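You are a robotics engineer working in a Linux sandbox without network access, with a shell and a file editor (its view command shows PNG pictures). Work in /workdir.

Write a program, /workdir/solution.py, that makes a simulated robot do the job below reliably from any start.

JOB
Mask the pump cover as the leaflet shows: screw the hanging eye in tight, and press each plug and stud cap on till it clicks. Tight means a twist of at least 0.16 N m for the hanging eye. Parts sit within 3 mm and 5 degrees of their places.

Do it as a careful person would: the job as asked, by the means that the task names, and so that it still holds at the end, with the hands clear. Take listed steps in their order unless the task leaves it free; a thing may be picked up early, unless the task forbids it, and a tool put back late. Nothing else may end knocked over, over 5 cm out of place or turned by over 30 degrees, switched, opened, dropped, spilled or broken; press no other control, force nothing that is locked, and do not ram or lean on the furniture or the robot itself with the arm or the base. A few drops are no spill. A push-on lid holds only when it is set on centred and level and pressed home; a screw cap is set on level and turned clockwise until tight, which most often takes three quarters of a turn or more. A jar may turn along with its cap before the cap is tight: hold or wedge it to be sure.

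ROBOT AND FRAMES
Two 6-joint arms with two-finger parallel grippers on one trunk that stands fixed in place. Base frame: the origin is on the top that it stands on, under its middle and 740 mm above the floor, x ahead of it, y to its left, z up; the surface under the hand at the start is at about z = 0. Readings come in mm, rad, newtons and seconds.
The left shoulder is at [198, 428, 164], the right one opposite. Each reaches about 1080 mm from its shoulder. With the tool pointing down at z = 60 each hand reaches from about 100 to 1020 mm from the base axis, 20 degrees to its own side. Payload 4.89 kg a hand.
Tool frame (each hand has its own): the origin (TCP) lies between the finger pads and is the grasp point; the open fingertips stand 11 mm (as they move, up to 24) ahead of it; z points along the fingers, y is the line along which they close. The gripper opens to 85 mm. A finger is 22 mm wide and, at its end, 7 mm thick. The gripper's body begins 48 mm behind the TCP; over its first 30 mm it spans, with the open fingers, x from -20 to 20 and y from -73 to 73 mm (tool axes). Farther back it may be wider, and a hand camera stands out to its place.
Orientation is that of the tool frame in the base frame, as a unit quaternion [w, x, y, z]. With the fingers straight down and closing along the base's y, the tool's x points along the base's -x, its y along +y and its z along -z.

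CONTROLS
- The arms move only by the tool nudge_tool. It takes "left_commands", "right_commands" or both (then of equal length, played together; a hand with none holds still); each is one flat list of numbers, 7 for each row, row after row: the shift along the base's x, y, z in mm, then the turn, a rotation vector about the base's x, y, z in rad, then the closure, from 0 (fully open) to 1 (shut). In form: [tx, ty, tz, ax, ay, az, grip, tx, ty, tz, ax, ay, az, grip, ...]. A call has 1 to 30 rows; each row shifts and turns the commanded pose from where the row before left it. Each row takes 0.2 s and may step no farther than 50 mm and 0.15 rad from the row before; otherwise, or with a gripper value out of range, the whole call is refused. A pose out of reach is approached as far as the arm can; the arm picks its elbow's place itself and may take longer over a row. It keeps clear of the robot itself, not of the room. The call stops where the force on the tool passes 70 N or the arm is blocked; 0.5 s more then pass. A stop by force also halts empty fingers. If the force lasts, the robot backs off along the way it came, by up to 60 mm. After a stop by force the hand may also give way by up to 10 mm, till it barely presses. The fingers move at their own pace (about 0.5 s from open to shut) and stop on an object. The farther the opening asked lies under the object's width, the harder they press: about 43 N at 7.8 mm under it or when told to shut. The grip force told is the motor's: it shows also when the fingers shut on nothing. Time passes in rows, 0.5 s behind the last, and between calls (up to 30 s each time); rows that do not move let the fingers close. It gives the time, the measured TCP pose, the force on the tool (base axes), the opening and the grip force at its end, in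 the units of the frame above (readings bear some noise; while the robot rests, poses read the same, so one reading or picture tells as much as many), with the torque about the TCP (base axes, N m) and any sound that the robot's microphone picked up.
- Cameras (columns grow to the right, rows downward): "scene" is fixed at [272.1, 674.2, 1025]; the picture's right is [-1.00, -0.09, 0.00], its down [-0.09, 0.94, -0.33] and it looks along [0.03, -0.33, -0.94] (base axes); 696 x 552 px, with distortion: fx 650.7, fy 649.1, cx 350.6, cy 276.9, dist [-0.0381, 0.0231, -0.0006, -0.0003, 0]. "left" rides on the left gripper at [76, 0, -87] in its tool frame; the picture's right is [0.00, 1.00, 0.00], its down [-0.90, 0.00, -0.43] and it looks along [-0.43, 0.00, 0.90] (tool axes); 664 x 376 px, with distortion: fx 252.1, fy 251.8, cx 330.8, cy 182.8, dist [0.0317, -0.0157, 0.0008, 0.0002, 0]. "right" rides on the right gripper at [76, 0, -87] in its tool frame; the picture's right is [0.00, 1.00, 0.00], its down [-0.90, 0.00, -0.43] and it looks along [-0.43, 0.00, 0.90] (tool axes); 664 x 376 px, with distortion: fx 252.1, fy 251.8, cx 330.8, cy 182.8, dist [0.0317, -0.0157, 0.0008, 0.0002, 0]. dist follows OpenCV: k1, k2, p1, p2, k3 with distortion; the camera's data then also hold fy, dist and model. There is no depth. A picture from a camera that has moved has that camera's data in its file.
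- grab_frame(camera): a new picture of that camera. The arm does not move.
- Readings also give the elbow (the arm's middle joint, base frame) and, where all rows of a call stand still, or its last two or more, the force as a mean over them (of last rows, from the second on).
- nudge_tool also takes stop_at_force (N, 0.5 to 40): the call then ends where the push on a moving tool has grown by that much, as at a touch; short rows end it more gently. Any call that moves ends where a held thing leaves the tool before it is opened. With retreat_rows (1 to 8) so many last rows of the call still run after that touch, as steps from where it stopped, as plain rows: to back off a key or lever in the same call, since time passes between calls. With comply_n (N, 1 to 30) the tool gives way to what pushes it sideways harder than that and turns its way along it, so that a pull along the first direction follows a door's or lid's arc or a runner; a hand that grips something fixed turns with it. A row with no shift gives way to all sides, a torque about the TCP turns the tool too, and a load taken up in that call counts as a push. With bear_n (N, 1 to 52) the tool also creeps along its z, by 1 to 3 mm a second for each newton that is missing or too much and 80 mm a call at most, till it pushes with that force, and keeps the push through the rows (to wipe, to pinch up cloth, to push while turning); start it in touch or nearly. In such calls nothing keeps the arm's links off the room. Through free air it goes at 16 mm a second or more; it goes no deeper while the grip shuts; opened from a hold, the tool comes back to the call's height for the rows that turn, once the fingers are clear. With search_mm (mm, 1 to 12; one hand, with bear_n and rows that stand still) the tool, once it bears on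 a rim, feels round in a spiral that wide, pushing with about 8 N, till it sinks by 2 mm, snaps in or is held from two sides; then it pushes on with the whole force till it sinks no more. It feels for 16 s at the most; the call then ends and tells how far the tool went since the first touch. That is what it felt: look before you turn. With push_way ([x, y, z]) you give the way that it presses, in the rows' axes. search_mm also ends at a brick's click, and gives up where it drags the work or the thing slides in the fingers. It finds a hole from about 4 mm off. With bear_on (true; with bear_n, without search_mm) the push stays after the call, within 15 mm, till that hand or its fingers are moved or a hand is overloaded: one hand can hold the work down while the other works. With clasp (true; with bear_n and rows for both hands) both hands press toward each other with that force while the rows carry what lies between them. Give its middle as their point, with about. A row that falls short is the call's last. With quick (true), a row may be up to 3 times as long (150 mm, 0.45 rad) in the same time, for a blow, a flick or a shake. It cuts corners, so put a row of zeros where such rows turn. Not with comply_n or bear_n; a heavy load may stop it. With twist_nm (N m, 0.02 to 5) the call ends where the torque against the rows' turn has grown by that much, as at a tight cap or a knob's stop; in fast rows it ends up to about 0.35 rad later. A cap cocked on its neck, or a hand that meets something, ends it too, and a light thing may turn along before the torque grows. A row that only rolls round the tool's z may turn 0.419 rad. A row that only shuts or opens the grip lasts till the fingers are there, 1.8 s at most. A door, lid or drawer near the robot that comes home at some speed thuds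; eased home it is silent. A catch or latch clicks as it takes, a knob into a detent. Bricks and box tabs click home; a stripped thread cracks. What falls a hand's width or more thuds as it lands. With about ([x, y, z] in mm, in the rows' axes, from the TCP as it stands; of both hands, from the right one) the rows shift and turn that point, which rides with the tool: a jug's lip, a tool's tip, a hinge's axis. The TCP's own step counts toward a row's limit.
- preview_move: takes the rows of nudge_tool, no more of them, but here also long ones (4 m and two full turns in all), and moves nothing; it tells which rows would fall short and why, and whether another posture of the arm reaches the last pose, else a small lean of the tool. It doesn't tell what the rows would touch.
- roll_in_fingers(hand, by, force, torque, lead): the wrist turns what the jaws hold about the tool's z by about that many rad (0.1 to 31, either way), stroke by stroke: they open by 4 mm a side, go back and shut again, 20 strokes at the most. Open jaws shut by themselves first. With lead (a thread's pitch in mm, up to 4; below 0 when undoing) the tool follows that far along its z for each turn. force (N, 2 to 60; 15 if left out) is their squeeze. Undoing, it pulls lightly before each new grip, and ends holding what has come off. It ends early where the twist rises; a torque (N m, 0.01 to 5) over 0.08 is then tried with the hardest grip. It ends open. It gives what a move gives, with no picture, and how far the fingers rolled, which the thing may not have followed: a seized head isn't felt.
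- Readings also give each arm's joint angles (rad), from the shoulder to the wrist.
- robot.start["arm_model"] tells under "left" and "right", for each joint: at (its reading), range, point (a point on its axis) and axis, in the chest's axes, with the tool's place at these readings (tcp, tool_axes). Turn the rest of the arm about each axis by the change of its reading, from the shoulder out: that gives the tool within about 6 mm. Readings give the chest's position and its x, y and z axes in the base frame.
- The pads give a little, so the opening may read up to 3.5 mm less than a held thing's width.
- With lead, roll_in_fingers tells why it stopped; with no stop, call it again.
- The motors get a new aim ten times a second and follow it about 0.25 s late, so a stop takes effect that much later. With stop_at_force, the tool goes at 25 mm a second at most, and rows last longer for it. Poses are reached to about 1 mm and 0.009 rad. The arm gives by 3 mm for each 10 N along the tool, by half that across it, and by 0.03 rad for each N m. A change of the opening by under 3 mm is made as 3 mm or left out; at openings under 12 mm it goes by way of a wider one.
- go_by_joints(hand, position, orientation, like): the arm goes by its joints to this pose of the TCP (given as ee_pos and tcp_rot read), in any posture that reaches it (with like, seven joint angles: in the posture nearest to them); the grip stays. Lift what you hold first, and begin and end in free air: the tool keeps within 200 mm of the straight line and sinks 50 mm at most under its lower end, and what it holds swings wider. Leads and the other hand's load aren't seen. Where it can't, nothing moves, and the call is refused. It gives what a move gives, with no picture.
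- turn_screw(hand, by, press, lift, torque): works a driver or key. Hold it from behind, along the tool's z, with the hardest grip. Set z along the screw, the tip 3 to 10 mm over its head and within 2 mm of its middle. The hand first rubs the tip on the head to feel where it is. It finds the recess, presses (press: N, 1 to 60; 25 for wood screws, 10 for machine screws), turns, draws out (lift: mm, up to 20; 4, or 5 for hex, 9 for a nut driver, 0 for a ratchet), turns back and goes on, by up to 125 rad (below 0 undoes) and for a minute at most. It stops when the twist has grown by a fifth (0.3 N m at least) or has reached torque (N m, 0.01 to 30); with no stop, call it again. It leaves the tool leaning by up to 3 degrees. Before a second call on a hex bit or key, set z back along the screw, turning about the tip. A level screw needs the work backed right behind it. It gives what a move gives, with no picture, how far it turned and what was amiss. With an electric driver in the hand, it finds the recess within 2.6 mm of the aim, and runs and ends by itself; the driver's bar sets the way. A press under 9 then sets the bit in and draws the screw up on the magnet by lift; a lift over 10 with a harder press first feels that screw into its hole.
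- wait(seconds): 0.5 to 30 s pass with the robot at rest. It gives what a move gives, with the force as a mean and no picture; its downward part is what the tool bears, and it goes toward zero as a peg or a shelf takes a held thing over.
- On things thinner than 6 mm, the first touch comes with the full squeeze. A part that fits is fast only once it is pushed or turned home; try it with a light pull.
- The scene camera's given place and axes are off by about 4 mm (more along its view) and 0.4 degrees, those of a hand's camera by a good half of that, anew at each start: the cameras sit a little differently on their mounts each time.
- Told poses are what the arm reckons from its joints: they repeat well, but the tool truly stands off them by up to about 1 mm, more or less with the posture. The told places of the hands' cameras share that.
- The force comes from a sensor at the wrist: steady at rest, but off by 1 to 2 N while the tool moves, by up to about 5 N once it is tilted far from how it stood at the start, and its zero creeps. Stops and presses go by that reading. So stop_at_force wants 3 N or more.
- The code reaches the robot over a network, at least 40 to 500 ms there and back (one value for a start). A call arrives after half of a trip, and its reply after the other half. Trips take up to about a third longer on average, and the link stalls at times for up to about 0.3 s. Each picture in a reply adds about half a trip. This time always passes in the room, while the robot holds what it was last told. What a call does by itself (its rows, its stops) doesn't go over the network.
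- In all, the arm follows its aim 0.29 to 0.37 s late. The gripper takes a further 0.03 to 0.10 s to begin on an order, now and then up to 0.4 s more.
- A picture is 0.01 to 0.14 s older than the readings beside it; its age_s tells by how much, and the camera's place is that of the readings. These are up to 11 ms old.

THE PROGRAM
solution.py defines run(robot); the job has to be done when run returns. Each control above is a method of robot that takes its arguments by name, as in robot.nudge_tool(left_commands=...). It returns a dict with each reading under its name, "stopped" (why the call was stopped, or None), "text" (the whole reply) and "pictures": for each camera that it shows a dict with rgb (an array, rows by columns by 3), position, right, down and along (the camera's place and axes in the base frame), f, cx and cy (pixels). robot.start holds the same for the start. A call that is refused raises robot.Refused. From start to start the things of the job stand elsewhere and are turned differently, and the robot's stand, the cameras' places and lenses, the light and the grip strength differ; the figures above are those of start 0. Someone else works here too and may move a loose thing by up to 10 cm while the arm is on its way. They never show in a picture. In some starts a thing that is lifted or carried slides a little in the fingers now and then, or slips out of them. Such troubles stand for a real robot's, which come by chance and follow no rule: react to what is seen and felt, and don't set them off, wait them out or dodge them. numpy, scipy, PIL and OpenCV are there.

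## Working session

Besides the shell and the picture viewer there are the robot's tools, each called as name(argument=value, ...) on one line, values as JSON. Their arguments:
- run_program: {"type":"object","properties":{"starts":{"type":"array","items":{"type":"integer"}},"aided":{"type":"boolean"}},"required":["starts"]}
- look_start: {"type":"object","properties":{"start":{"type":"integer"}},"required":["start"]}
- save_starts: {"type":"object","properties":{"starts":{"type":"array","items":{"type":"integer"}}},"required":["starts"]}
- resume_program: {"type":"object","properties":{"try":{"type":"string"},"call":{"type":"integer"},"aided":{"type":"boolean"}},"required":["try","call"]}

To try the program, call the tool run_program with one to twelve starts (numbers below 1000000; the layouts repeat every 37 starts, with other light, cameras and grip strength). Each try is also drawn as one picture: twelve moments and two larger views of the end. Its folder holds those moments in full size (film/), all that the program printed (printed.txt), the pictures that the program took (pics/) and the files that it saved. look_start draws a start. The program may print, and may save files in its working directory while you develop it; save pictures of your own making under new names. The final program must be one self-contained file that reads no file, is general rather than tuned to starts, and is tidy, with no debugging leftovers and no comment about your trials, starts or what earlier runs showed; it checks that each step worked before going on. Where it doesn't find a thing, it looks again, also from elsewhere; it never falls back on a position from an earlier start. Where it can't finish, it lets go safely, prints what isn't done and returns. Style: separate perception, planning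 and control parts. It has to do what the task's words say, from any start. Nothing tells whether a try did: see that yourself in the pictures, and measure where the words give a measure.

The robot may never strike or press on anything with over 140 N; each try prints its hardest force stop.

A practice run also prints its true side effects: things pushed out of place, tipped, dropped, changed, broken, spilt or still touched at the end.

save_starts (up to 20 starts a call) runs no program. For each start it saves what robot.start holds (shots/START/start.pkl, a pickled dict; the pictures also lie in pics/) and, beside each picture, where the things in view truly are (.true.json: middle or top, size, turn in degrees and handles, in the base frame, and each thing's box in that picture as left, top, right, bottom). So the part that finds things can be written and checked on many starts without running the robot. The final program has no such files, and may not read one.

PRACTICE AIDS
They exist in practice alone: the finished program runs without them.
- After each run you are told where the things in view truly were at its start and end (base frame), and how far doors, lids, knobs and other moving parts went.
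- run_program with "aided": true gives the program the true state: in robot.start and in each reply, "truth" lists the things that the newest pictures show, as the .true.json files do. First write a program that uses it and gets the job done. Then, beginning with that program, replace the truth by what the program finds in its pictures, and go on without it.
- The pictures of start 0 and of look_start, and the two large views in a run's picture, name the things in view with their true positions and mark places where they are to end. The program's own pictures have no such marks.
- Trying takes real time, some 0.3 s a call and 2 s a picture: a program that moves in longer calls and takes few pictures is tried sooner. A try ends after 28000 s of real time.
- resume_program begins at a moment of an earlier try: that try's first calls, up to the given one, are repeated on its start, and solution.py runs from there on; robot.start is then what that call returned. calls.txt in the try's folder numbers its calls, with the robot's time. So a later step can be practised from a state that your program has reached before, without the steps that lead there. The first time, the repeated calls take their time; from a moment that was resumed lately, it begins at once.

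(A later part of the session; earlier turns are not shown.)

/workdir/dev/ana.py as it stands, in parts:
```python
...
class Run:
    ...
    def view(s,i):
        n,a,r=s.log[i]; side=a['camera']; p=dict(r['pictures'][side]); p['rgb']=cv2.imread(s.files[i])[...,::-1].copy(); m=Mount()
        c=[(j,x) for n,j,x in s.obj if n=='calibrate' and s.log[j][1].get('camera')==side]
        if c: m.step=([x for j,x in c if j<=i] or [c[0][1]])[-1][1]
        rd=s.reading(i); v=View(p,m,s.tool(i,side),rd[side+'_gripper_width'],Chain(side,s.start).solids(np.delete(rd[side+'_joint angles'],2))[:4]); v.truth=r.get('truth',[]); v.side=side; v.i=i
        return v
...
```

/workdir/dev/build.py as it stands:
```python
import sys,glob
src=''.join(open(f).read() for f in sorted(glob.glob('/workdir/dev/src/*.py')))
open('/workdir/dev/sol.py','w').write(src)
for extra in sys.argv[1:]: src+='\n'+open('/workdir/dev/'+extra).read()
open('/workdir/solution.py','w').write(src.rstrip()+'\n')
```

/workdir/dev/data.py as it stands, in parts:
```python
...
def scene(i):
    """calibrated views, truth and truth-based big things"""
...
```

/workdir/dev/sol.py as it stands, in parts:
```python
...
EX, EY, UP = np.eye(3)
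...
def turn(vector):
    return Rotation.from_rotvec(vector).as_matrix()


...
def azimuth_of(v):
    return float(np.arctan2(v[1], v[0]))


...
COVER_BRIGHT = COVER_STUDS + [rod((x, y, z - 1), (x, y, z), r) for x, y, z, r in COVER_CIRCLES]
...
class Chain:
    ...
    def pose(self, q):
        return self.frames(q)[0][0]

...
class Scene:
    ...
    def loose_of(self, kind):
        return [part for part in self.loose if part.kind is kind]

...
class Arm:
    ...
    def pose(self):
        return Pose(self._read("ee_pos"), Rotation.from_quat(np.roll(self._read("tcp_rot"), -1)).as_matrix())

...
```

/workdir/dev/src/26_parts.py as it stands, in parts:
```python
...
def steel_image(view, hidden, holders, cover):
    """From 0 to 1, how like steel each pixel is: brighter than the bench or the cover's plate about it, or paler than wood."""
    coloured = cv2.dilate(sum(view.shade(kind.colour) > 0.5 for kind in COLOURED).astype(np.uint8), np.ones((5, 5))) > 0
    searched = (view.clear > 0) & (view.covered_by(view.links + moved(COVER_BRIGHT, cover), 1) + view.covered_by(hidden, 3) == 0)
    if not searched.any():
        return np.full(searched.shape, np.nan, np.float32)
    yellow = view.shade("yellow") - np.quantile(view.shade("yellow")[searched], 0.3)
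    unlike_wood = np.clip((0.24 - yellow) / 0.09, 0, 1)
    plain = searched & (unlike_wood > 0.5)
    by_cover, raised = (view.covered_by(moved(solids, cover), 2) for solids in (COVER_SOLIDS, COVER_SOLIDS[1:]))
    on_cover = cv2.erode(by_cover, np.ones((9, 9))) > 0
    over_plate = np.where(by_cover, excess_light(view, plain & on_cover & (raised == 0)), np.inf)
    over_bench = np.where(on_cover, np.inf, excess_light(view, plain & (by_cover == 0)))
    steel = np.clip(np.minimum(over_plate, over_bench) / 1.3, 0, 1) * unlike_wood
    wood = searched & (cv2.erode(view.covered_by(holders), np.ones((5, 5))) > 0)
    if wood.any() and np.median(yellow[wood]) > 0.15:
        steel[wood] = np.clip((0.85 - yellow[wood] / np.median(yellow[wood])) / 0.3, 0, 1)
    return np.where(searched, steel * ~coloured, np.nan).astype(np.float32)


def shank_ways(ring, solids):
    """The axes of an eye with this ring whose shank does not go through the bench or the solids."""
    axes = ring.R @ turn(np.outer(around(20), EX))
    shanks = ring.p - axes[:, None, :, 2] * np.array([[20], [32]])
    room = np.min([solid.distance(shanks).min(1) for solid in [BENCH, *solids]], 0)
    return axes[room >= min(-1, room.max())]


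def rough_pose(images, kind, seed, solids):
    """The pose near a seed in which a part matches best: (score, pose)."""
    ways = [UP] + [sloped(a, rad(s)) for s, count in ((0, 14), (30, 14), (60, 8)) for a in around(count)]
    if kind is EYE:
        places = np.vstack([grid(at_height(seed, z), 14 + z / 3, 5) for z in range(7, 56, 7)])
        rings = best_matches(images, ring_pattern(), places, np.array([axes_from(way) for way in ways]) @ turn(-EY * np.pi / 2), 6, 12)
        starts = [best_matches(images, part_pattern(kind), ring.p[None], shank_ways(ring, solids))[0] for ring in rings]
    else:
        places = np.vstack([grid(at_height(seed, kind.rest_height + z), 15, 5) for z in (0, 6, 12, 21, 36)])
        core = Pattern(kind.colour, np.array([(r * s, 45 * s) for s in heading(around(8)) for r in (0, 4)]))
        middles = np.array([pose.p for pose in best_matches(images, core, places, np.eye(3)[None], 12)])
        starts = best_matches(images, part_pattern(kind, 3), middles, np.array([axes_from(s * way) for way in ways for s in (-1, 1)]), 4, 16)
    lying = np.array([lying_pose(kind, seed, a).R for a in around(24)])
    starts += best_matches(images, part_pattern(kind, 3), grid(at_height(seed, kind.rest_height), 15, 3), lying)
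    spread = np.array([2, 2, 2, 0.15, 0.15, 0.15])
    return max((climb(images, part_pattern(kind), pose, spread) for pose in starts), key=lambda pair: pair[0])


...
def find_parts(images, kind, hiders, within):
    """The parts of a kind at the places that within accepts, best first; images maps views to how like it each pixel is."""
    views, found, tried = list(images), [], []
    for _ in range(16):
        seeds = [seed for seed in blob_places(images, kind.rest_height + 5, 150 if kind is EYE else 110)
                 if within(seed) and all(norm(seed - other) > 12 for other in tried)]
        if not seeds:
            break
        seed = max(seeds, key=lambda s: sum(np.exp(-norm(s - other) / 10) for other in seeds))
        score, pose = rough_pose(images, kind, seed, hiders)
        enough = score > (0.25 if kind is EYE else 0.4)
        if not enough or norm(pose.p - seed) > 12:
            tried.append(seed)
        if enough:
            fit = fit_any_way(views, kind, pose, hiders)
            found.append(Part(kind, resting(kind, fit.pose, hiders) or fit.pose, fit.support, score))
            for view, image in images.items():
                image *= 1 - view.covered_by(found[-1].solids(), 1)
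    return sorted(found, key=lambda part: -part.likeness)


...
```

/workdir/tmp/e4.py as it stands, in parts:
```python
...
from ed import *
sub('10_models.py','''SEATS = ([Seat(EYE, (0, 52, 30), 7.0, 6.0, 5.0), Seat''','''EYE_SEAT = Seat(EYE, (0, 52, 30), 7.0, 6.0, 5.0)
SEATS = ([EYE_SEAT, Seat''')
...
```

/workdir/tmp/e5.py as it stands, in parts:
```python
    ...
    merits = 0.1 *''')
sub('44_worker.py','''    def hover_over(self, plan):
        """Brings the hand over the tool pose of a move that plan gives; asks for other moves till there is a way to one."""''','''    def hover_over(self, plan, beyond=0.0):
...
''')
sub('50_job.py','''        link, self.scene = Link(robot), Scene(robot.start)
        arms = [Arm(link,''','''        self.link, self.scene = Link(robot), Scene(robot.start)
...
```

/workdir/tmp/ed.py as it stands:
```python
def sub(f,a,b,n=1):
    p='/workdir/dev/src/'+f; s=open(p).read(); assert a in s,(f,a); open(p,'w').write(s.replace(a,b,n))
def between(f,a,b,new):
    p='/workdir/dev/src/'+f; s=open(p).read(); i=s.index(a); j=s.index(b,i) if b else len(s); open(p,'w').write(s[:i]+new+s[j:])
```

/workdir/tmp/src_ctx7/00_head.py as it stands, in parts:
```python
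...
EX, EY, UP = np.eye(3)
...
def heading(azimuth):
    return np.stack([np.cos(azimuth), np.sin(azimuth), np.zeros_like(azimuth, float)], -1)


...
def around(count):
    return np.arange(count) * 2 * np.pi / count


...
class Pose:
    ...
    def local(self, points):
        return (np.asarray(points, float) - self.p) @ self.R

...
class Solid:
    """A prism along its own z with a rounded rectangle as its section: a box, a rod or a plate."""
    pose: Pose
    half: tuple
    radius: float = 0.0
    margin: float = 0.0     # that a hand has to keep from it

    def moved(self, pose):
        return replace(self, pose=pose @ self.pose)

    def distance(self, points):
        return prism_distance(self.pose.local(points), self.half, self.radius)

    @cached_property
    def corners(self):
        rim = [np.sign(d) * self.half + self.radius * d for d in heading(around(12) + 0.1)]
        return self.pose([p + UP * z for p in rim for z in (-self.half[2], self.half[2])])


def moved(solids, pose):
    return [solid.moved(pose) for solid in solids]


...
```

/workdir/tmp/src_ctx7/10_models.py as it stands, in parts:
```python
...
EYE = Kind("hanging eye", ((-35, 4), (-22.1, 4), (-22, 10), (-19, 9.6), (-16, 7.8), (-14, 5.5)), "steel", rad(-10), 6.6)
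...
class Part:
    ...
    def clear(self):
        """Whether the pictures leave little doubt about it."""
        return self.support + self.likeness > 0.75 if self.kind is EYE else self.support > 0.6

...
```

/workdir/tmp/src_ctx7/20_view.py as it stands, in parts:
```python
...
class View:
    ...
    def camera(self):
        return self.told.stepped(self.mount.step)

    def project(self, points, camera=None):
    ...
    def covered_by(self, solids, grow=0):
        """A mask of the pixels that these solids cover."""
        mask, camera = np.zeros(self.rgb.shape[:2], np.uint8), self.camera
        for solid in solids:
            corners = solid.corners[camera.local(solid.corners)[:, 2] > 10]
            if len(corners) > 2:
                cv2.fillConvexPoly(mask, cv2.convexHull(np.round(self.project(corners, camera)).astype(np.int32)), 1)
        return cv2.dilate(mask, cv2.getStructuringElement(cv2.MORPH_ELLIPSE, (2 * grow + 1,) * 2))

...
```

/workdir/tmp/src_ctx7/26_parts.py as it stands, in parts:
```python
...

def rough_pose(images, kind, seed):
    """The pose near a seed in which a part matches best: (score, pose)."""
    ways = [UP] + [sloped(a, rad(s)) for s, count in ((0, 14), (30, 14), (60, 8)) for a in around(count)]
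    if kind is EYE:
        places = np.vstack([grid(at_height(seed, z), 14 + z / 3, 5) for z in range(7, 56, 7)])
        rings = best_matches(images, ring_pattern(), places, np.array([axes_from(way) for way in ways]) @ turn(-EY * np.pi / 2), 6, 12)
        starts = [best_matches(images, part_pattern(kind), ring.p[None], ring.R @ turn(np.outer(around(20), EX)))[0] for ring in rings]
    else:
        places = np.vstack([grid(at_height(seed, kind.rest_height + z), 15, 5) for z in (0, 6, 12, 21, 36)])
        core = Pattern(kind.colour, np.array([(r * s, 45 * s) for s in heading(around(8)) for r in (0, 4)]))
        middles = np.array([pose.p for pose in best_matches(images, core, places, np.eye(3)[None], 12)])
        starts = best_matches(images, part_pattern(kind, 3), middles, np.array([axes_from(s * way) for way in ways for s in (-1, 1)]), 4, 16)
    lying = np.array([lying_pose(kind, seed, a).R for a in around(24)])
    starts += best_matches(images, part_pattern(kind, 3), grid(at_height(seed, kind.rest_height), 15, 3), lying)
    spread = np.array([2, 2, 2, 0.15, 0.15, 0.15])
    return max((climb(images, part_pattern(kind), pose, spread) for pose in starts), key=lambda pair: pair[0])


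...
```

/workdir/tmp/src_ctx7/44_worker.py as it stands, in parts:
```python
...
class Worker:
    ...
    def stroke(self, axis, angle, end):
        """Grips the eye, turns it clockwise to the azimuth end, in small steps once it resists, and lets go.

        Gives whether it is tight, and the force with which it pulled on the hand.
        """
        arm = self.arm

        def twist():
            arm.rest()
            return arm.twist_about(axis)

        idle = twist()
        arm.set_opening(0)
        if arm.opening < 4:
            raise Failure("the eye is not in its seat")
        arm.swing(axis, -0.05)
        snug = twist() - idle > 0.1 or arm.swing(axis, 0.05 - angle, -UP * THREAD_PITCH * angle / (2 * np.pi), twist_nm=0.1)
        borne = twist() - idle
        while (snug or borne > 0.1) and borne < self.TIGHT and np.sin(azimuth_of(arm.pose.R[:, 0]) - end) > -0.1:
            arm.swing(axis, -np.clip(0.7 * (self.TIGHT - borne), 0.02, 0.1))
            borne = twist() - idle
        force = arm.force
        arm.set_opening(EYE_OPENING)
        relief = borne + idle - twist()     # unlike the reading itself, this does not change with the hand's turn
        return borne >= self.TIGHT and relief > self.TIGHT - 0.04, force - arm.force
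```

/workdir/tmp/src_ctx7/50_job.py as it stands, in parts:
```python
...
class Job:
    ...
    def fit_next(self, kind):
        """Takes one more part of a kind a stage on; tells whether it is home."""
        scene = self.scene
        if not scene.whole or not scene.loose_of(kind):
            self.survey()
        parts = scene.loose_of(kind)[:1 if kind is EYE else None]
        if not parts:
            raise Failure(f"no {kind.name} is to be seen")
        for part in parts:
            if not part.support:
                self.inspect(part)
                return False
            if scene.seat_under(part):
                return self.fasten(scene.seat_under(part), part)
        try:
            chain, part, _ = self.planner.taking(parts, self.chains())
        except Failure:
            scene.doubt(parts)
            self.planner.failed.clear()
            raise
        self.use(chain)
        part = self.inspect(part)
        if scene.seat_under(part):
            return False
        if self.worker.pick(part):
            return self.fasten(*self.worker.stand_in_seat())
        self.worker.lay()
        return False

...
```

View /workdir/tmp/a.png

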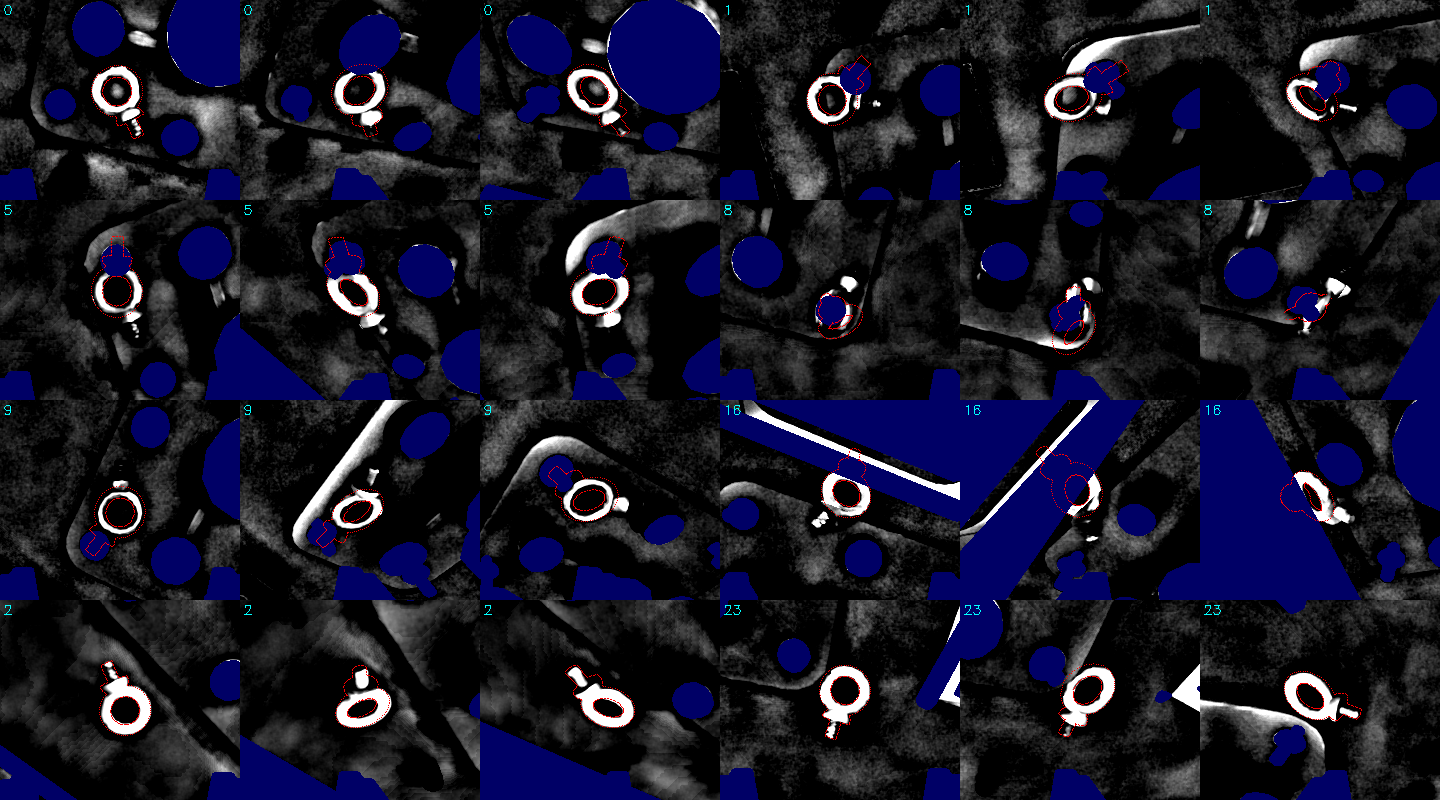

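```bash
cd /workdir && export OMP_NUM_THREADS=1 && cat > tmp/e1.py <<'EOF'
from ed import *
between('00_head.py','    @cached_property\n    def corners','def moved(solids','''    @cached_property
    def mesh(self):
        """Points spread over its sides."""
        rim = np.array([np.sign(d) * self.half + self.radius * d for d in heading(around(12) + 0.1)])
        rim = np.linspace(rim, np.roll(rim, 1, 0), 6, endpoint=False)
        return self.pose(np.linspace(rim - UP * self.half[2], rim + UP * self.half[2], 6).reshape(-1, 3))


''')
sub('20_view.py','''            corners = solid.corners[camera.local(solid.corners)[:, 2] > 10]
            if len(corners) > 2:
                cv2.fillConvexPoly(mask, cv2.convexHull(np.round(self.project(corners, camera)).astype(np.int32)), 1)
''','''            local = camera.local(solid.mesh)
            points = solid.mesh[2 * local[:, 2] > np.abs(local[:, :2]).max(1)]
            if len(points) > 2:
                cv2.fillConvexPoly(mask, cv2.convexHull(np.round(self.project(points, camera)).astype(np.int32)), 1)
''')
sub('26_parts.py','''    searched = (view.clear > 0) & (view.covered_by(view.links + moved(COVER_BRIGHT, cover), 1) + view.covered_by(hidden, 3) == 0)
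''','''    shown = (view.clear > 0) & (view.covered_by(view.links, 1) == 0)
    searched = shown & (view.covered_by(moved(COVER_BRIGHT, cover), 1) + view.covered_by(hidden, 3) == 0)
''')
sub('26_parts.py','np.where(searched, steel * ~coloured, np.nan)','np.where(searched, steel * ~coloured, np.where(shown, 0.25, np.nan))')
EOF
grep -n "corners" dev/src/*.py | head; (cd tmp && python3 e1.py) && python3 dev/build.py x_record.py && time python3 tmp/c4.py 0 1 5 8 9 16 2 23
```

```text
dev/src/00_head.py:155:    def corners(self):
dev/src/20_view.py:85:            corners = solid.corners[camera.local(solid.corners)[:, 2] > 10]
dev/src/20_view.py:86:            if len(corners) > 2:
dev/src/20_view.py:87:                cv2.fillConvexPoly(mask, cv2.convexHull(np.round(self.project(corners, camera)).astype(np.int32)), 1)
0 [267. 218.  20.] | d2.8 s0.26 l0.47 2s
0 [267. 218.  20.] | d2.2 s0.32 l0.53 2s
1 [236. 206.  19.] | d2.1 s0.38 l0.47 1s
1 [236. 206.  19.] | d2.5 s0.33 l0.47 | d27.5 s0.26 l0.29 3s
5 [320. 123.  21.] | d1.6 s0.58 l0.51 1s
5 [320. 123.  21.] | d1.7 s0.54 l0.50 1s
8 [ 379. -227.   26.] 1s
8 [ 379. -227.   26.] 1s
9 [304. 339.  20.] | d0.8 s0.45 l0.56 | d39.7 s0.23 l0.35 | d34.4 s0.30 l0.33 2s
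9 [304. 339.  20.] | d0.5 s0.45 l0.56 | d43.0 s0.14 l0.25 2s
16 [358. 209.  15.] | d7.7 s0.51 l0.45 1s
16 [358. 209.  15.] | d1.0 s0.64 l0.50 1s
2 [335.  91.   8.] | d0.7 s0.53 l0.56 2s
2 [335.  91.   8.] | d0.7 s0.59 l0.57 | d121.6 s0.30 l0.30 1s
23 [291. 108.   8.] | d1.4 s0.46 l0.60 1s
23 [291. 108.   8.] | d1.0 s0.53 l0.59 | d104.7 s0.23 l0.27 1s
real	0m35.645s
user	0m35.425s
sys	0m0.552s
```

View /workdir/tmp/a.png

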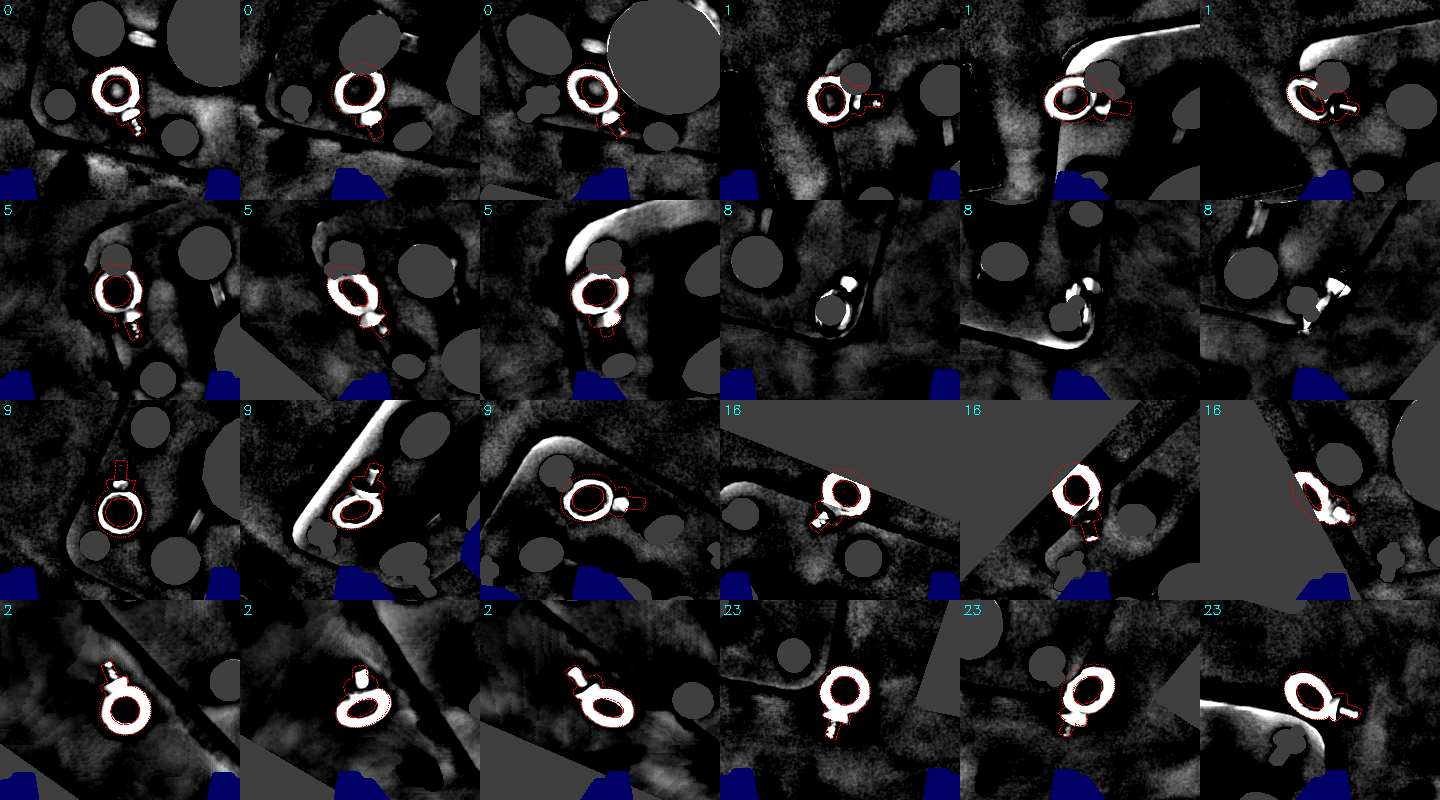

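```bash
cd /workdir && export OMP_NUM_THREADS=1 && cat > tmp/e1.py <<'EOF'
from ed import *
sub('50_job.py','''        parts = scene.loose_of(kind)[:1 if kind is EYE else None]
''','''        parts = sorted(scene.loose_of(kind), key=lambda part: -part.likeness)[:1 if kind is EYE else None]
''')
sub('44_worker.py','''        while (snug or borne > 0.1) and borne < self.TIGHT and np.sin(azimuth_of(arm.pose.R[:, 0]) - end) > -0.1:
''','''        for _ in range(30 if snug or borne > 0.1 else 0):
            if borne >= self.TIGHT or np.sin(azimuth_of(arm.pose.R[:, 0]) - end) < -0.1:
                break
''')
sub('10_models.py','self.support + self.likeness > 0.75','self.support + self.likeness > 0.72')
EOF
(cd tmp && python3 e1.py) && python3 dev/build.py x_record.py && grep -n "while " dev/src/*.py; (python3 tmp/b3.py 026_3 026_6 026_7 026_8 026_9 026_10 > tmp/o1 & python3 tmp/b3.py 026_11 026_12 026_13 026_14 026_15 026_16 > tmp/o2; wait; cat tmp/o1 tmp/o2)
```

```text
dev/src/22_search.py:89:    while len(found) < count and np.isfinite(scores).any():
dev/src/34_planner.py:6:    """Plans for either arm while the other one is parked. The near arm has the first turn."""
dev/src/50_job.py:20:                while self.scene.free_seats(kind):
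026_3 tilt100 [[0.3 0.5 2.1] el-16 s0.56 l0.54] 5s | close [[-0.1 -0.1 -0. ] el-10 s0.56 l0.56]
026_6 tilt100 [[ 0.1  1.1 -0. ] el-10 s0.57 l0.52] 2s | close [[ 0.2  0.7 -0. ] el-10 s0.46 l0.57]
026_7 tilt100 [[ 0.4  1.5 -0. ] el-10 s0.51 l0.48] 4s | close [[ 0.2  1.  -0. ] el-10 s0.45 l0.57]
026_8 tilt100 [[ 1.6  1.  -0. ] el-10 s0.54 l0.54] 6s | close [[ 0.8  0.3 -0. ] el-10 s0.52 l0.56]
026_9 tilt100 [[ 0.1  1.5 -0. ] el-10 s0.44 l0.54] 7s | close [[ 0.1  1.1 -0. ] el-10 s0.43 l0.55]
026_10 tilt100 [[-0.6  0.2 -0. ] el-10 s0.52 l0.56] 6s | close [[-0.3  0.1 -0. ] el-10 s0.43 l0.59] [[77.  50.6 -0.7] el-39 s0.23 l0.29] [[60.1 25.3  4. ] el-48 s0.27 l0.28] [[ 68.5 -40.8  45.2] el-8 s0.24 l0.26]
026_11 tilt100 [[-2.2  1.3 -0. ] el-10 s0.44 l0.52] 7s | close [[-1.8  1.  -0. ] el-10 s0.50 l0.58]
026_12 tilt5 [[-0.9  0.7 16.3] el-77 s0.37 l0.33] 9s | close [[ 1.3  0.6 19.4] el-88 s0.33 l0.43]
026_13 tilt100 [[ 0.3 -0.5 -0. ] el-10 s0.64 l0.52] 8s | close [[ 0.1  0.  -0. ] el-10 s0.60 l0.55]
026_14 tilt100 [[ 0.2 -1.2 -0. ] el-10 s0.48 l0.54] 5s | close [[ 0.8 -1.4 -0. ] el-10 s0.45 l0.56]
026_15 tilt100 [[0.1 1.2 0.9] el-4 s0.62 l0.55] 6s | close [[ 0.6  0.6 -0. ] el-10 s0.50 l0.55] [[-83.4  62.5   6.7] el-56 s0.27 l0.39]
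026_16 tilt100 [[-0.3  0.7 -0. ] el-10 s0.59 l0.55] 4s | close [[-0.2  0.4 -0. ] el-10 s0.56 l0.56]
```

```bash
cd /workdir && export OMP_NUM_THREADS=1 && cat > tmp/e1.py <<'EOF'
from ed import *
between('26_parts.py','def shank_ways','def rough_pose','')
sub('26_parts.py','def rough_pose(images, kind, seed, solids):','def rough_pose(images, kind, seed):')
sub('26_parts.py','shank_ways(ring, solids)','ring.R @ turn(np.outer(around(20), EX))')
sub('26_parts.py','rough_pose(images, kind, seed, hiders)\n','rough_pose(images, kind, seed)\n')
EOF
(cd tmp && python3 e1.py) && python3 dev/build.py x_record.py; (python3 tmp/c4.py 0 1 5 8 9 16 2 23 > tmp/o1 & python3 tmp/b3.py 026_11 026_12 026_13 026_14 > tmp/o2; wait; cat tmp/o1 tmp/o2)
```

```text
0 [267. 218.  20.] | d2.8 s0.26 l0.47 1s
0 [267. 218.  20.] | d2.2 s0.32 l0.53 2s
1 [236. 206.  19.] | d2.1 s0.41 l0.46 1s
1 [236. 206.  19.] | d2.5 s0.33 l0.47 | d34.3 s0.39 l0.30 2s
5 [320. 123.  21.] | d1.6 s0.58 l0.51 2s
5 [320. 123.  21.] | d1.7 s0.54 l0.50 1s
8 [ 379. -227.   26.] 1s
8 [ 379. -227.   26.] | d30.4 s0.29 l0.25 1s
9 [304. 339.  20.] | d0.8 s0.45 l0.56 | d38.4 s0.19 l0.36 | d42.1 s0.29 l0.33 2s
9 [304. 339.  20.] | d0.5 s0.45 l0.56 | d34.9 s0.23 l0.27 2s
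16 [358. 209.  15.] | d15.7 s0.49 l0.46 1s
16 [358. 209.  15.] | d1.0 s0.64 l0.50 1s
2 [335.  91.   8.] | d0.7 s0.53 l0.56 2s
2 [335.  91.   8.] | d0.7 s0.59 l0.57 | d120.1 s0.33 l0.30 1s
23 [291. 108.   8.] | d1.4 s0.46 l0.60 1s
23 [291. 108.   8.] | d1.0 s0.53 l0.59 | d103.2 s0.39 l0.28 1s
026_11 tilt100 [[-2.2  1.3 -0. ] el-10 s0.44 l0.52] 7s | close [[-1.8  1.  -0. ] el-10 s0.50 l0.58]
026_12 tilt5 [[-0.5 -1.7 -0.3] el88 s0.50 l0.42] 9s | close [[ 0.5 -0.4  1.1] el84 s0.44 l0.51]
026_13 tilt100 [[ 0.3 -0.5 -0. ] el-10 s0.64 l0.52] 10s | close [[ 0.1  0.  -0. ] el-10 s0.60 l0.55]
026_14 tilt100 [[ 0.2 -1.2 -0. ] el-10 s0.48 l0.54] 5s | close [[ 0.8 -1.4 -0. ] el-10 s0.45 l0.56]
```

run_program(starts=[13,19,20,23,29,30,32,33,34,35,51,49], aided=true)

```text
start 13: the program ran to its end; ended at 1080 s after 568 calls; force stops 0; side effects: none; picture: runs/030_start13/film.png
truly, at the start (base frame, mm): pump cover middle [247.0, 247.0, 25.0], turned -135.0 degrees; large plug middle [338.0, 535.0, 17.0], turned 55.0 degrees; small plug middle [333.0, 121.0, 7.0], turned 25.0 degrees; small plug middle [438.0, 300.0, 7.0], turned -76.0 degrees; stud cap middle [76.0, 21.0, 7.0], turned -130.0 degrees; stud cap middle [173.0, 26.0, 7.0], turned 129.0 degrees; stud cap middle [127.0, -24.0, 7.0], turned 54.0 degrees; stud cap middle [146.0, 285.0, 7.0], turned 9.0 degrees; hanging eye middle [383.0, 224.0, 8.0], turned 118.0 degrees; leaflet middle [483.0, 39.0, 133.0], turned -143.0 degrees; plug block middle [396.0, 410.0, 11.0], turned -135.0 degrees
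truly, at the end (base frame, mm): pump cover middle [248.0, 248.0, 25.0], turned -135.0 degrees; large plug middle [239.0, 256.0, 53.0], turned -2.0 degrees; small plug middle [200.0, 200.0, 42.0], turned -160.0 degrees; small plug middle [296.0, 296.0, 42.0], turned 35.0 degrees; stud cap middle [151.0, 223.0, 30.0], turned -157.0 degrees; stud cap middle [272.0, 345.0, 30.0], turned 58.0 degrees; stud cap middle [345.0, 273.0, 30.0], turned -31.0 degrees; stud cap middle [223.0, 151.0, 30.0], turned -103.0 degrees; hanging eye middle [285.0, 211.0, 45.0], turned -66.0 degrees; peg board middle [64.0, 121.0, 11.0], turned -129.0 degrees; leaflet middle [483.0, 39.0, 133.0], turned -143.0 degrees; plug block middle [396.0, 410.0, 11.0], turned -135.0 degrees
wall 1151 cpu 101 calls 569 failures []

start 19: the program ran to its end; ended at 885 s after 550 calls; force stops 0; side effects: none; picture: runs/030_start19/film.png
truly, at the start (base frame, mm): pump cover middle [264.0, 214.0, 25.0], turned 138.0 degrees; large plug middle [435.0, 268.0, 17.0], turned 115.0 degrees; small plug middle [400.0, 601.0, 7.0], turned -15.0 degrees; small plug middle [616.0, 455.0, 7.0], turned 156.0 degrees; stud cap middle [240.0, 76.0, 7.0], turned 35.0 degrees; stud cap middle [249.0, 390.0, 7.0], turned 56.0 degrees; hanging eye middle [462.0, 478.0, 8.0], turned 36.0 degrees; leaflet middle [440.0, -5.0, 133.0], turned -122.0 degrees
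truly, at the end (base frame, mm): pump cover middle [264.0, 214.0, 25.0], turned 138.0 degrees; large plug middle [272.0, 223.0, 53.0], turned 86.0 degrees; small plug middle [214.0, 260.0, 42.0], turned -123.0 degrees; small plug middle [314.0, 168.0, 42.0], turned -173.0 degrees; stud cap middle [234.0, 309.0, 30.0], turned 12.0 degrees; stud cap middle [166.0, 234.0, 30.0], turned -71.0 degrees; stud cap middle [362.0, 194.0, 30.0], turned 89.0 degrees; stud cap middle [294.0, 118.0, 30.0], turned -145.0 degrees; hanging eye middle [229.0, 175.0, 45.0], turned 159.0 degrees; peg board middle [124.0, 138.0, 11.0], turned -135.0 degrees; plug block middle [397.0, 426.0, 11.0], turned -144.0 degrees; leaflet middle [440.0, -5.0, 133.0], turned -122.0 degrees
wall 1072 cpu 107 calls 551 failures []

start 20: the program ran to its end; ended at 1032 s after 624 calls; force stops 0; side effects: none; picture: runs/030_start20/film.png
truly, at the start (base frame, mm): pump cover middle [329.0, 231.0, 25.0], turned -144.0 degrees; large plug middle [316.0, 551.0, 17.0], turned -44.0 degrees; small plug middle [213.0, 393.0, 7.0], turned -73.0 degrees; small plug middle [495.0, 343.0, 7.0], turned -72.0 degrees; stud cap middle [31.0, 219.0, 7.0], turned -23.0 degrees; stud cap middle [148.0, 319.0, 7.0], turned 104.0 degrees; stud cap middle [172.0, 98.0, 7.0], turned -48.0 degrees; hanging eye middle [316.0, 422.0, 8.0], turned 50.0 degrees; leaflet middle [511.0, 93.0, 133.0], turned -131.0 degrees; peg board middle [86.0, 112.0, 11.0], turned -135.0 degrees
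truly, at the end (base frame, mm): pump cover middle [330.0, 231.0, 25.0], turned -144.0 degrees; large plug middle [323.0, 241.0, 53.0], turned -148.0 degrees; small plug middle [275.0, 191.0, 42.0], turned 178.0 degrees; small plug middle [385.0, 271.0, 42.0], turned 72.0 degrees; stud cap middle [231.0, 222.0, 30.0], turned -127.0 degrees; stud cap middle [370.0, 323.0, 30.0], turned 144.0 degrees; stud cap middle [430.0, 241.0, 30.0], turned -18.0 degrees; stud cap middle [291.0, 139.0, 30.0], turned 93.0 degrees; hanging eye middle [361.0, 189.0, 45.0], turned 18.0 degrees; leaflet middle [511.0, 93.0, 133.0], turned -131.0 degrees; peg board middle [86.0, 112.0, 11.0], turned -135.0 degrees; plug block middle [431.0, 446.0, 11.0], turned -135.0 degrees
wall 1252 cpu 142 calls 625 failures ['pick the fingers missed the stud cap']

start 23: the program ran to its end; ended at 1120 s after 734 calls; force stops 0; side effects: none; picture: runs/030_start23/film.png
truly, at the start (base frame, mm): pump cover middle [296.0, 248.0, 25.0], turned -131.0 degrees; large plug middle [504.0, 337.0, 17.0], turned 21.0 degrees; small plug middle [201.0, 401.0, 7.0], turned -117.0 degrees; small plug middle [575.0, 400.0, 7.0], turned 131.0 degrees; stud cap middle [110.0, 259.0, 7.0], turned -115.0 degrees; stud cap middle [197.0, 69.0, 7.0], turned -132.0 degrees; stud cap middle [162.0, 110.0, 7.0], turned 28.0 degrees; hanging eye middle [273.0, 422.0, 8.0], turned 50.0 degrees; leaflet middle [565.0, 152.0, 133.0], turned -137.0 degrees; plug block middle [431.0, 446.0, 11.0], turned -135.0 degrees
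truly, at the end (base frame, mm): pump cover middle [296.0, 248.0, 25.0], turned -131.0 degrees; large plug middle [287.0, 256.0, 53.0], turned 26.0 degrees; small plug middle [341.0, 299.0, 42.0], turned -48.0 degrees; small plug middle [251.0, 197.0, 42.0], turned 77.0 degrees; stud cap middle [314.0, 346.0, 30.0], turned 77.0 degrees; stud cap middle [278.0, 150.0, 30.0], turned -130.0 degrees; stud cap middle [391.0, 279.0, 30.0], turned 62.0 degrees; stud cap middle [201.0, 217.0, 30.0], turned -13.0 degrees; hanging eye middle [335.0, 214.0, 45.0], turned -34.0 degrees; peg board middle [66.0, 138.0, 11.0], turned -112.0 degrees; leaflet middle [565.0, 152.0, 133.0], turned -137.0 degrees; plug block middle [431.0, 446.0, 11.0], turned -135.0 degrees
wall 1292 cpu 159 calls 735 failures ['hover_over the part slipped out of the fingers', 'fit_next the hanging eye does not stand in its seat', 'hover_over the part slipped out of the fingers']

start 29: the program ran to its end; ended at 1122 s after 569 calls; force stops 0; side effects: none; picture: runs/030_start29/film.png
truly, at the start (base frame, mm): pump cover middle [283.0, -212.0, 25.0], turned -45.0 degrees; large plug middle [92.0, 60.0, 17.0], turned 34.0 degrees; small plug middle [73.0, -264.0, 7.0], turned 45.0 degrees; small plug middle [10.0, -186.0, 7.0], turned 143.0 degrees; stud cap middle [411.0, -295.0, 7.0], turned 75.0 degrees; stud cap middle [349.0, -424.0, 7.0], turned -120.0 degrees; stud cap middle [267.0, -346.0, 7.0], turned 124.0 degrees; stud cap middle [400.0, -181.0, 7.0], turned -142.0 degrees; hanging eye middle [210.0, -2.0, 8.0], turned -18.0 degrees; leaflet middle [559.0, -93.0, 133.0], turned -51.0 degrees; peg board middle [436.0, -389.0, 11.0], turned -25.0 degrees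; plug block middle [149.0, -64.0, 11.0], turned -40.0 degrees
truly, at the end (base frame, mm): pump cover middle [283.0, -212.0, 25.0], turned -45.0 degrees; large plug middle [274.0, -220.0, 53.0], turned -57.0 degrees; small plug middle [331.0, -260.0, 42.0], turned -113.0 degrees; small plug middle [234.0, -164.0, 42.0], turned 142.0 degrees; stud cap middle [380.0, -236.0, 30.0], turned -39.0 degrees; stud cap middle [308.0, -309.0, 30.0], turned -89.0 degrees; stud cap middle [186.0, -188.0, 30.0], turned 164.0 degrees; stud cap middle [257.0, -115.0, 30.0], turned 87.0 degrees; hanging eye middle [319.0, -175.0, 45.0], turned 17.0 degrees; plug block middle [149.0, -64.0, 11.0], turned -40.0 degrees; leaflet middle [559.0, -93.0, 133.0], turned -51.0 degrees; peg board middle [436.0, -389.0, 11.0], turned -25.0 degrees
wall 1175 cpu 110 calls 570 failures []

start 30: the program ran to its end; ended at 1107 s after 633 calls; force stops 0; side effects: none; picture: runs/030_start30/film.png
truly, at the start (base frame, mm): pump cover middle [282.0, 283.0, 25.0], turned -32.0 degrees; large plug middle [525.0, 307.0, 17.0], turned -1.0 degrees; small plug middle [592.0, 449.0, 7.0], turned 20.0 degrees; small plug middle [340.0, 436.0, 7.0], turned -5.0 degrees; stud cap middle [107.0, 166.0, 19.0], turned -67.0 degrees; stud cap middle [305.0, 71.0, 7.0], turned -12.0 degrees; stud cap middle [242.0, 8.0, 7.0], turned -21.0 degrees; stud cap middle [159.0, 93.0, 19.0], turned 10.0 degrees; hanging eye middle [477.0, 517.0, 8.0], turned -135.0 degrees; leaflet middle [548.0, 56.0, 133.0], turned -134.0 degrees; plug block middle [467.0, 410.0, 11.0], turned -135.0 degrees; peg board middle [109.0, 141.0, 11.0], turned -171.0 degrees
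truly, at the end (base frame, mm): pump cover middle [282.0, 283.0, 25.0], turned -31.0 degrees; large plug middle [276.0, 273.0, 53.0], turned -34.0 degrees; small plug middle [340.0, 248.0, 42.0], turned 34.0 degrees; small plug middle [224.0, 319.0, 42.0], turned -56.0 degrees; stud cap middle [329.0, 195.0, 30.0], turned -90.0 degrees; stud cap middle [235.0, 372.0, 30.0], turned 75.0 degrees; stud cap middle [382.0, 283.0, 30.0], turned -106.0 degrees; stud cap middle [182.0, 284.0, 30.0], turned -102.0 degrees; hanging eye middle [309.0, 328.0, 45.0], turned -140.0 degrees; leaflet middle [548.0, 56.0, 133.0], turned -134.0 degrees; plug block middle [467.0, 410.0, 11.0], turned -135.0 degrees; peg board middle [109.0, 141.0, 11.0], turned -171.0 degrees
wall 1198 cpu 109 calls 634 failures []

start 32: the program ran to its end; ended at 1202 s after 720 calls; force stops 0; side effects: none; picture: runs/030_start32/film.png
truly, at the start (base frame, mm): pump cover middle [281.0, 216.0, 25.0], turned -139.0 degrees; large plug middle [568.0, 458.0, 17.0], turned -136.0 degrees; small plug middle [367.0, 564.0, 7.0], turned -49.0 degrees; small plug middle [351.0, 118.0, 7.0], turned -156.0 degrees; stud cap middle [173.0, 151.0, 7.0], turned -119.0 degrees; stud cap middle [193.0, 301.0, 7.0], turned -83.0 degrees; stud cap middle [135.0, 231.0, 7.0], turned 0.0 degrees; hanging eye middle [331.0, 471.0, 8.0], turned 89.0 degrees; leaflet middle [515.0, 32.0, 133.0], turned -124.0 degrees; plug block middle [390.0, 403.0, 11.0], turned -140.0 degrees
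truly, at the end (base frame, mm): pump cover middle [281.0, 216.0, 25.0], turned -139.0 degrees; large plug middle [273.0, 225.0, 53.0], turned 174.0 degrees; small plug middle [332.0, 260.0, 42.0], turned -86.0 degrees; small plug middle [229.0, 172.0, 42.0], turned -101.0 degrees; stud cap middle [313.0, 310.0, 30.0], turned 59.0 degrees; stud cap middle [249.0, 121.0, 30.0], turned -29.0 degrees; stud cap middle [379.0, 233.0, 30.0], turned 63.0 degrees; stud cap middle [182.0, 199.0, 30.0], turned -91.0 degrees; hanging eye middle [315.0, 176.0, 45.0], turned -167.0 degrees; peg board middle [85.0, 95.0, 11.0], turned -133.0 degrees; leaflet middle [515.0, 32.0, 133.0], turned -124.0 degrees; plug block middle [390.0, 403.0, 11.0], turned -140.0 degrees
wall 1375 cpu 167 calls 721 failures ['back_off the part slipped out of the fingers', 'fit_next the stud cap does not stand in its seat', 'pick the stud cap has moved', 'pick the stud cap has moved']

start 33: the program ran to its end; ended at 858 s after 537 calls; force stops 0; side effects: none; picture: runs/030_start33/film.png
truly, at the start (base frame, mm): pump cover middle [283.0, 212.0, 25.0], turned -135.0 degrees; large plug middle [581.0, 332.0, 17.0], turned 143.0 degrees; small plug middle [371.0, 99.0, 7.0], turned 160.0 degrees; small plug middle [408.0, 163.0, 7.0], turned -164.0 degrees; stud cap middle [236.0, 302.0, 7.0], turned 117.0 degrees; stud cap middle [143.0, -23.0, 7.0], turned 23.0 degrees; stud cap middle [105.0, 107.0, 19.0], turned -61.0 degrees; hanging eye middle [532.0, 301.0, 8.0], turned -44.0 degrees; leaflet middle [491.0, -27.0, 133.0], turned -138.0 degrees; plug block middle [431.0, 375.0, 11.0], turned -135.0 degrees; peg board middle [124.0, 67.0, 11.0], turned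 -135.0 degrees
truly, at the end (base frame, mm): pump cover middle [283.0, 212.0, 25.0], turned -135.0 degrees; large plug middle [274.0, 221.0, 53.0], turned 159.0 degrees; small plug middle [235.0, 164.0, 42.0], turned 170.0 degrees; small plug middle [331.0, 260.0, 42.0], turned -83.0 degrees; stud cap middle [380.0, 237.0, 30.0], turned -116.0 degrees; stud cap middle [186.0, 187.0, 30.0], turned -119.0 degrees; stud cap middle [308.0, 309.0, 30.0], turned 27.0 degrees; stud cap middle [258.0, 115.0, 30.0], turned -74.0 degrees; hanging eye middle [320.0, 175.0, 45.0], turned -61.0 degrees; peg board middle [124.0, 67.0, 11.0], turned -135.0 degrees; leaflet middle [491.0, -27.0, 133.0], turned -138.0 degrees; plug block middle [431.0, 375.0, 11.0], turned -135.0 degrees
wall 1023 cpu 112 calls 538 failures []

start 34: the program ran to its end; ended at 682 s after 411 calls; force stops 0; side effects: none; picture: runs/030_start34/film.png
truly, at the start (base frame, mm): pump cover middle [278.0, -207.0, 25.0], turned -41.0 degrees; small plug middle [170.0, -344.0, 7.0], turned 65.0 degrees; small plug middle [114.0, -226.0, 7.0], turned 139.0 degrees; stud cap middle [451.0, -216.0, 7.0], turned 1.0 degrees; stud cap middle [289.0, -382.0, 7.0], turned -56.0 degrees; stud cap middle [457.0, -428.0, 19.0], turned 175.0 degrees; stud cap middle [534.0, -313.0, 7.0], turned 1.0 degrees; hanging eye middle [271.0, -56.0, 8.0], turned 143.0 degrees; leaflet middle [430.0, 16.0, 133.0], turned -51.0 degrees; peg board middle [408.0, -445.0, 11.0], turned -34.0 degrees; plug block middle [120.0, -64.0, 11.0], turned -45.0 degrees
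truly, at the end (base frame, mm): pump cover middle [272.0, -211.0, 25.0], turned -39.0 degrees; small plug middle [170.0, -344.0, 7.0], turned 65.0 degrees; small plug middle [114.0, -226.0, 7.0], turned 139.0 degrees; stud cap middle [451.0, -216.0, 7.0], turned 1.0 degrees; stud cap middle [289.0, -382.0, 7.0], turned -56.0 degrees; stud cap middle [457.0, -428.0, 19.0], turned 175.0 degrees; stud cap middle [534.0, -313.0, 7.0], turned 1.0 degrees; hanging eye middle [305.0, -171.0, 50.0], turned 46.0 degrees; peg board middle [408.0, -445.0, 11.0], turned -34.0 degrees; leaflet middle [430.0, 16.0, 133.0], turned -51.0 degrees; plug block middle [120.0, -64.0, 11.0], turned -45.0 degrees
Giving up: no hanging eye is to be seen.
Not done: 1 x hanging eye.
Not done: 1 x large plug.
Not done: 2 x small plug.
Not done: 4 x stud cap.
wall 787 cpu 156 calls 412 failures ['fit_next the cover is not where it was', 'fit_next no hanging eye is to be seen', 'fit_next no hanging eye is to be seen', 'taking no way to take the hanging eye', 'inspect the hanging eye is not where it was seen', 'taking no way to take the hanging eye', 'inspect the hanging eye is not where it was seen', 'taking no way to take the hanging eye', 'inspect the hanging eye is not where it was seen', 'fit_next no hanging eye is to be seen', 'fit_next no hanging eye is to be seen', 'fit_next no hanging eye is to be seen', 'fit_next no hanging eye is to be seen']

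start 35: the program ran to its end; ended at 930 s after 509 calls; force stops 0; side effects: none; picture: runs/030_start35/film.png
truly, at the start (base frame, mm): pump cover middle [252.0, -183.0, 25.0], turned 51.0 degrees; large plug middle [92.0, -133.0, 17.0], turned 42.0 degrees; small plug middle [253.0, -374.0, 7.0], turned 111.0 degrees; small plug middle [414.0, -215.0, 7.0], turned 142.0 degrees; stud cap middle [304.0, -433.0, 7.0], turned -100.0 degrees; stud cap middle [418.0, -342.0, 19.0], turned -78.0 degrees; stud cap middle [379.0, -261.0, 7.0], turned 124.0 degrees; stud cap middle [340.0, -443.0, 7.0], turned -40.0 degrees; hanging eye middle [81.0, 79.0, 8.0], turned 100.0 degrees; leaflet middle [489.0, -23.0, 133.0], turned -43.0 degrees; plug block middle [165.0, 31.0, 11.0], turned -45.0 degrees; peg board middle [479.0, -326.0, 11.0], turned -19.0 degrees
truly, at the end (base frame, mm): pump cover middle [252.0, -185.0, 25.0], turned 52.0 degrees; large plug middle [262.0, -192.0, 53.0], turned 32.0 degrees; small plug middle [295.0, -131.0, 42.0], turned 134.0 degrees; small plug middle [210.0, -238.0, 42.0], turned -69.0 degrees; stud cap middle [239.0, -284.0, 30.0], turned 0.0 degrees; stud cap middle [266.0, -86.0, 30.0], turned 117.0 degrees; stud cap middle [159.0, -220.0, 30.0], turned 109.0 degrees; stud cap middle [346.0, -149.0, 30.0], turned -82.0 degrees; hanging eye middle [212.0, -152.0, 45.0], turned -113.0 degrees; leaflet middle [489.0, -23.0, 133.0], turned -43.0 degrees; peg board middle [479.0, -326.0, 11.0], turned -19.0 degrees; plug block middle [165.0, 31.0, 11.0], turned -45.0 degrees
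wall 1011 cpu 97 calls 510 failures []

start 51: the program ran to its end; ended at 1169 s after 719 calls; force stops 0; side effects: none; picture: runs/030_start51/film.png
truly, at the start (base frame, mm): pump cover middle [222.0, -316.0, 25.0], turned 128.0 degrees; large plug middle [315.0, -134.0, 17.0], turned 114.0 degrees; small plug middle [381.0, -234.0, 7.0], turned 1.0 degrees; small plug middle [52.0, -224.0, 7.0], turned 23.0 degrees; stud cap middle [320.0, -448.0, 7.0], turned 153.0 degrees; stud cap middle [397.0, -492.0, 19.0], turned 80.0 degrees; stud cap middle [504.0, -372.0, 7.0], turned 85.0 degrees; stud cap middle [518.0, -418.0, 7.0], turned 133.0 degrees; hanging eye middle [205.0, -49.0, 8.0], turned -81.0 degrees; peg board middle [424.0, -478.0, 11.0], turned -48.0 degrees; leaflet middle [577.0, -149.0, 133.0], turned -37.0 degrees; plug block middle [120.0, -134.0, 11.0], turned -45.0 degrees
truly, at the end (base frame, mm): pump cover middle [222.0, -317.0, 25.0], turned 127.0 degrees; large plug middle [231.0, -309.0, 53.0], turned 2.0 degrees; small plug middle [263.0, -371.0, 42.0], turned 17.0 degrees; small plug middle [181.0, -262.0, 42.0], turned 84.0 degrees; stud cap middle [129.0, -279.0, 30.0], turned 174.0 degrees; stud cap middle [314.0, -354.0, 30.0], turned -74.0 degrees; stud cap middle [233.0, -416.0, 30.0], turned 108.0 degrees; stud cap middle [210.0, -217.0, 30.0], turned 84.0 degrees; hanging eye middle [180.0, -348.0, 45.0], turned -42.0 degrees; peg board middle [424.0, -478.0, 11.0], turned -48.0 degrees; leaflet middle [577.0, -149.0, 133.0], turned -37.0 degrees; plug block middle [120.0, -134.0, 11.0], turned -45.0 degrees
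wall 1233 cpu 95 calls 720 failures ['pick the fingers missed the stud cap']

start 49: the program ran to its end; ended at 780 s after 502 calls; force stops 0; side effects: none; picture: runs/030_start49/film.png
truly, at the start (base frame, mm): pump cover middle [283.0, 212.0, 25.0], turned -135.0 degrees; large plug middle [590.0, 333.0, 17.0], turned 2.0 degrees; small plug middle [242.0, 348.0, 7.0], turned 19.0 degrees; small plug middle [467.0, 196.0, 7.0], turned -172.0 degrees; stud cap middle [232.0, 57.0, 7.0], turned 117.0 degrees; stud cap middle [125.0, 218.0, 7.0], turned 3.0 degrees; stud cap middle [390.0, 177.0, 7.0], turned 179.0 degrees; stud cap middle [164.0, -60.0, 7.0], turned -66.0 degrees; hanging eye middle [408.0, 411.0, 36.0], turned -47.0 degrees; leaflet middle [534.0, 19.0, 133.0], turned -122.0 degrees; plug block middle [416.0, 371.0, 11.0], turned -135.0 degrees
truly, at the end (base frame, mm): pump cover middle [282.0, 211.0, 25.0], turned -135.0 degrees; large plug middle [274.0, 220.0, 53.0], turned -42.0 degrees; small plug middle [331.0, 259.0, 42.0], turned 56.0 degrees; small plug middle [234.0, 163.0, 42.0], turned -142.0 degrees; stud cap middle [308.0, 308.0, 30.0], turned 70.0 degrees; stud cap middle [185.0, 187.0, 30.0], turned 169.0 degrees; stud cap middle [257.0, 114.0, 30.0], turned -96.0 degrees; stud cap middle [379.0, 236.0, 30.0], turned 77.0 degrees; hanging eye middle [319.0, 174.0, 45.0], turned -97.0 degrees; peg board middle [124.0, 67.0, 11.0], turned -135.0 degrees; leaflet middle [534.0, 19.0, 133.0], turned -122.0 degrees; plug block middle [416.0, 370.0, 11.0], turned -135.0 degrees
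wall 861 cpu 69 calls 503 failures []
```

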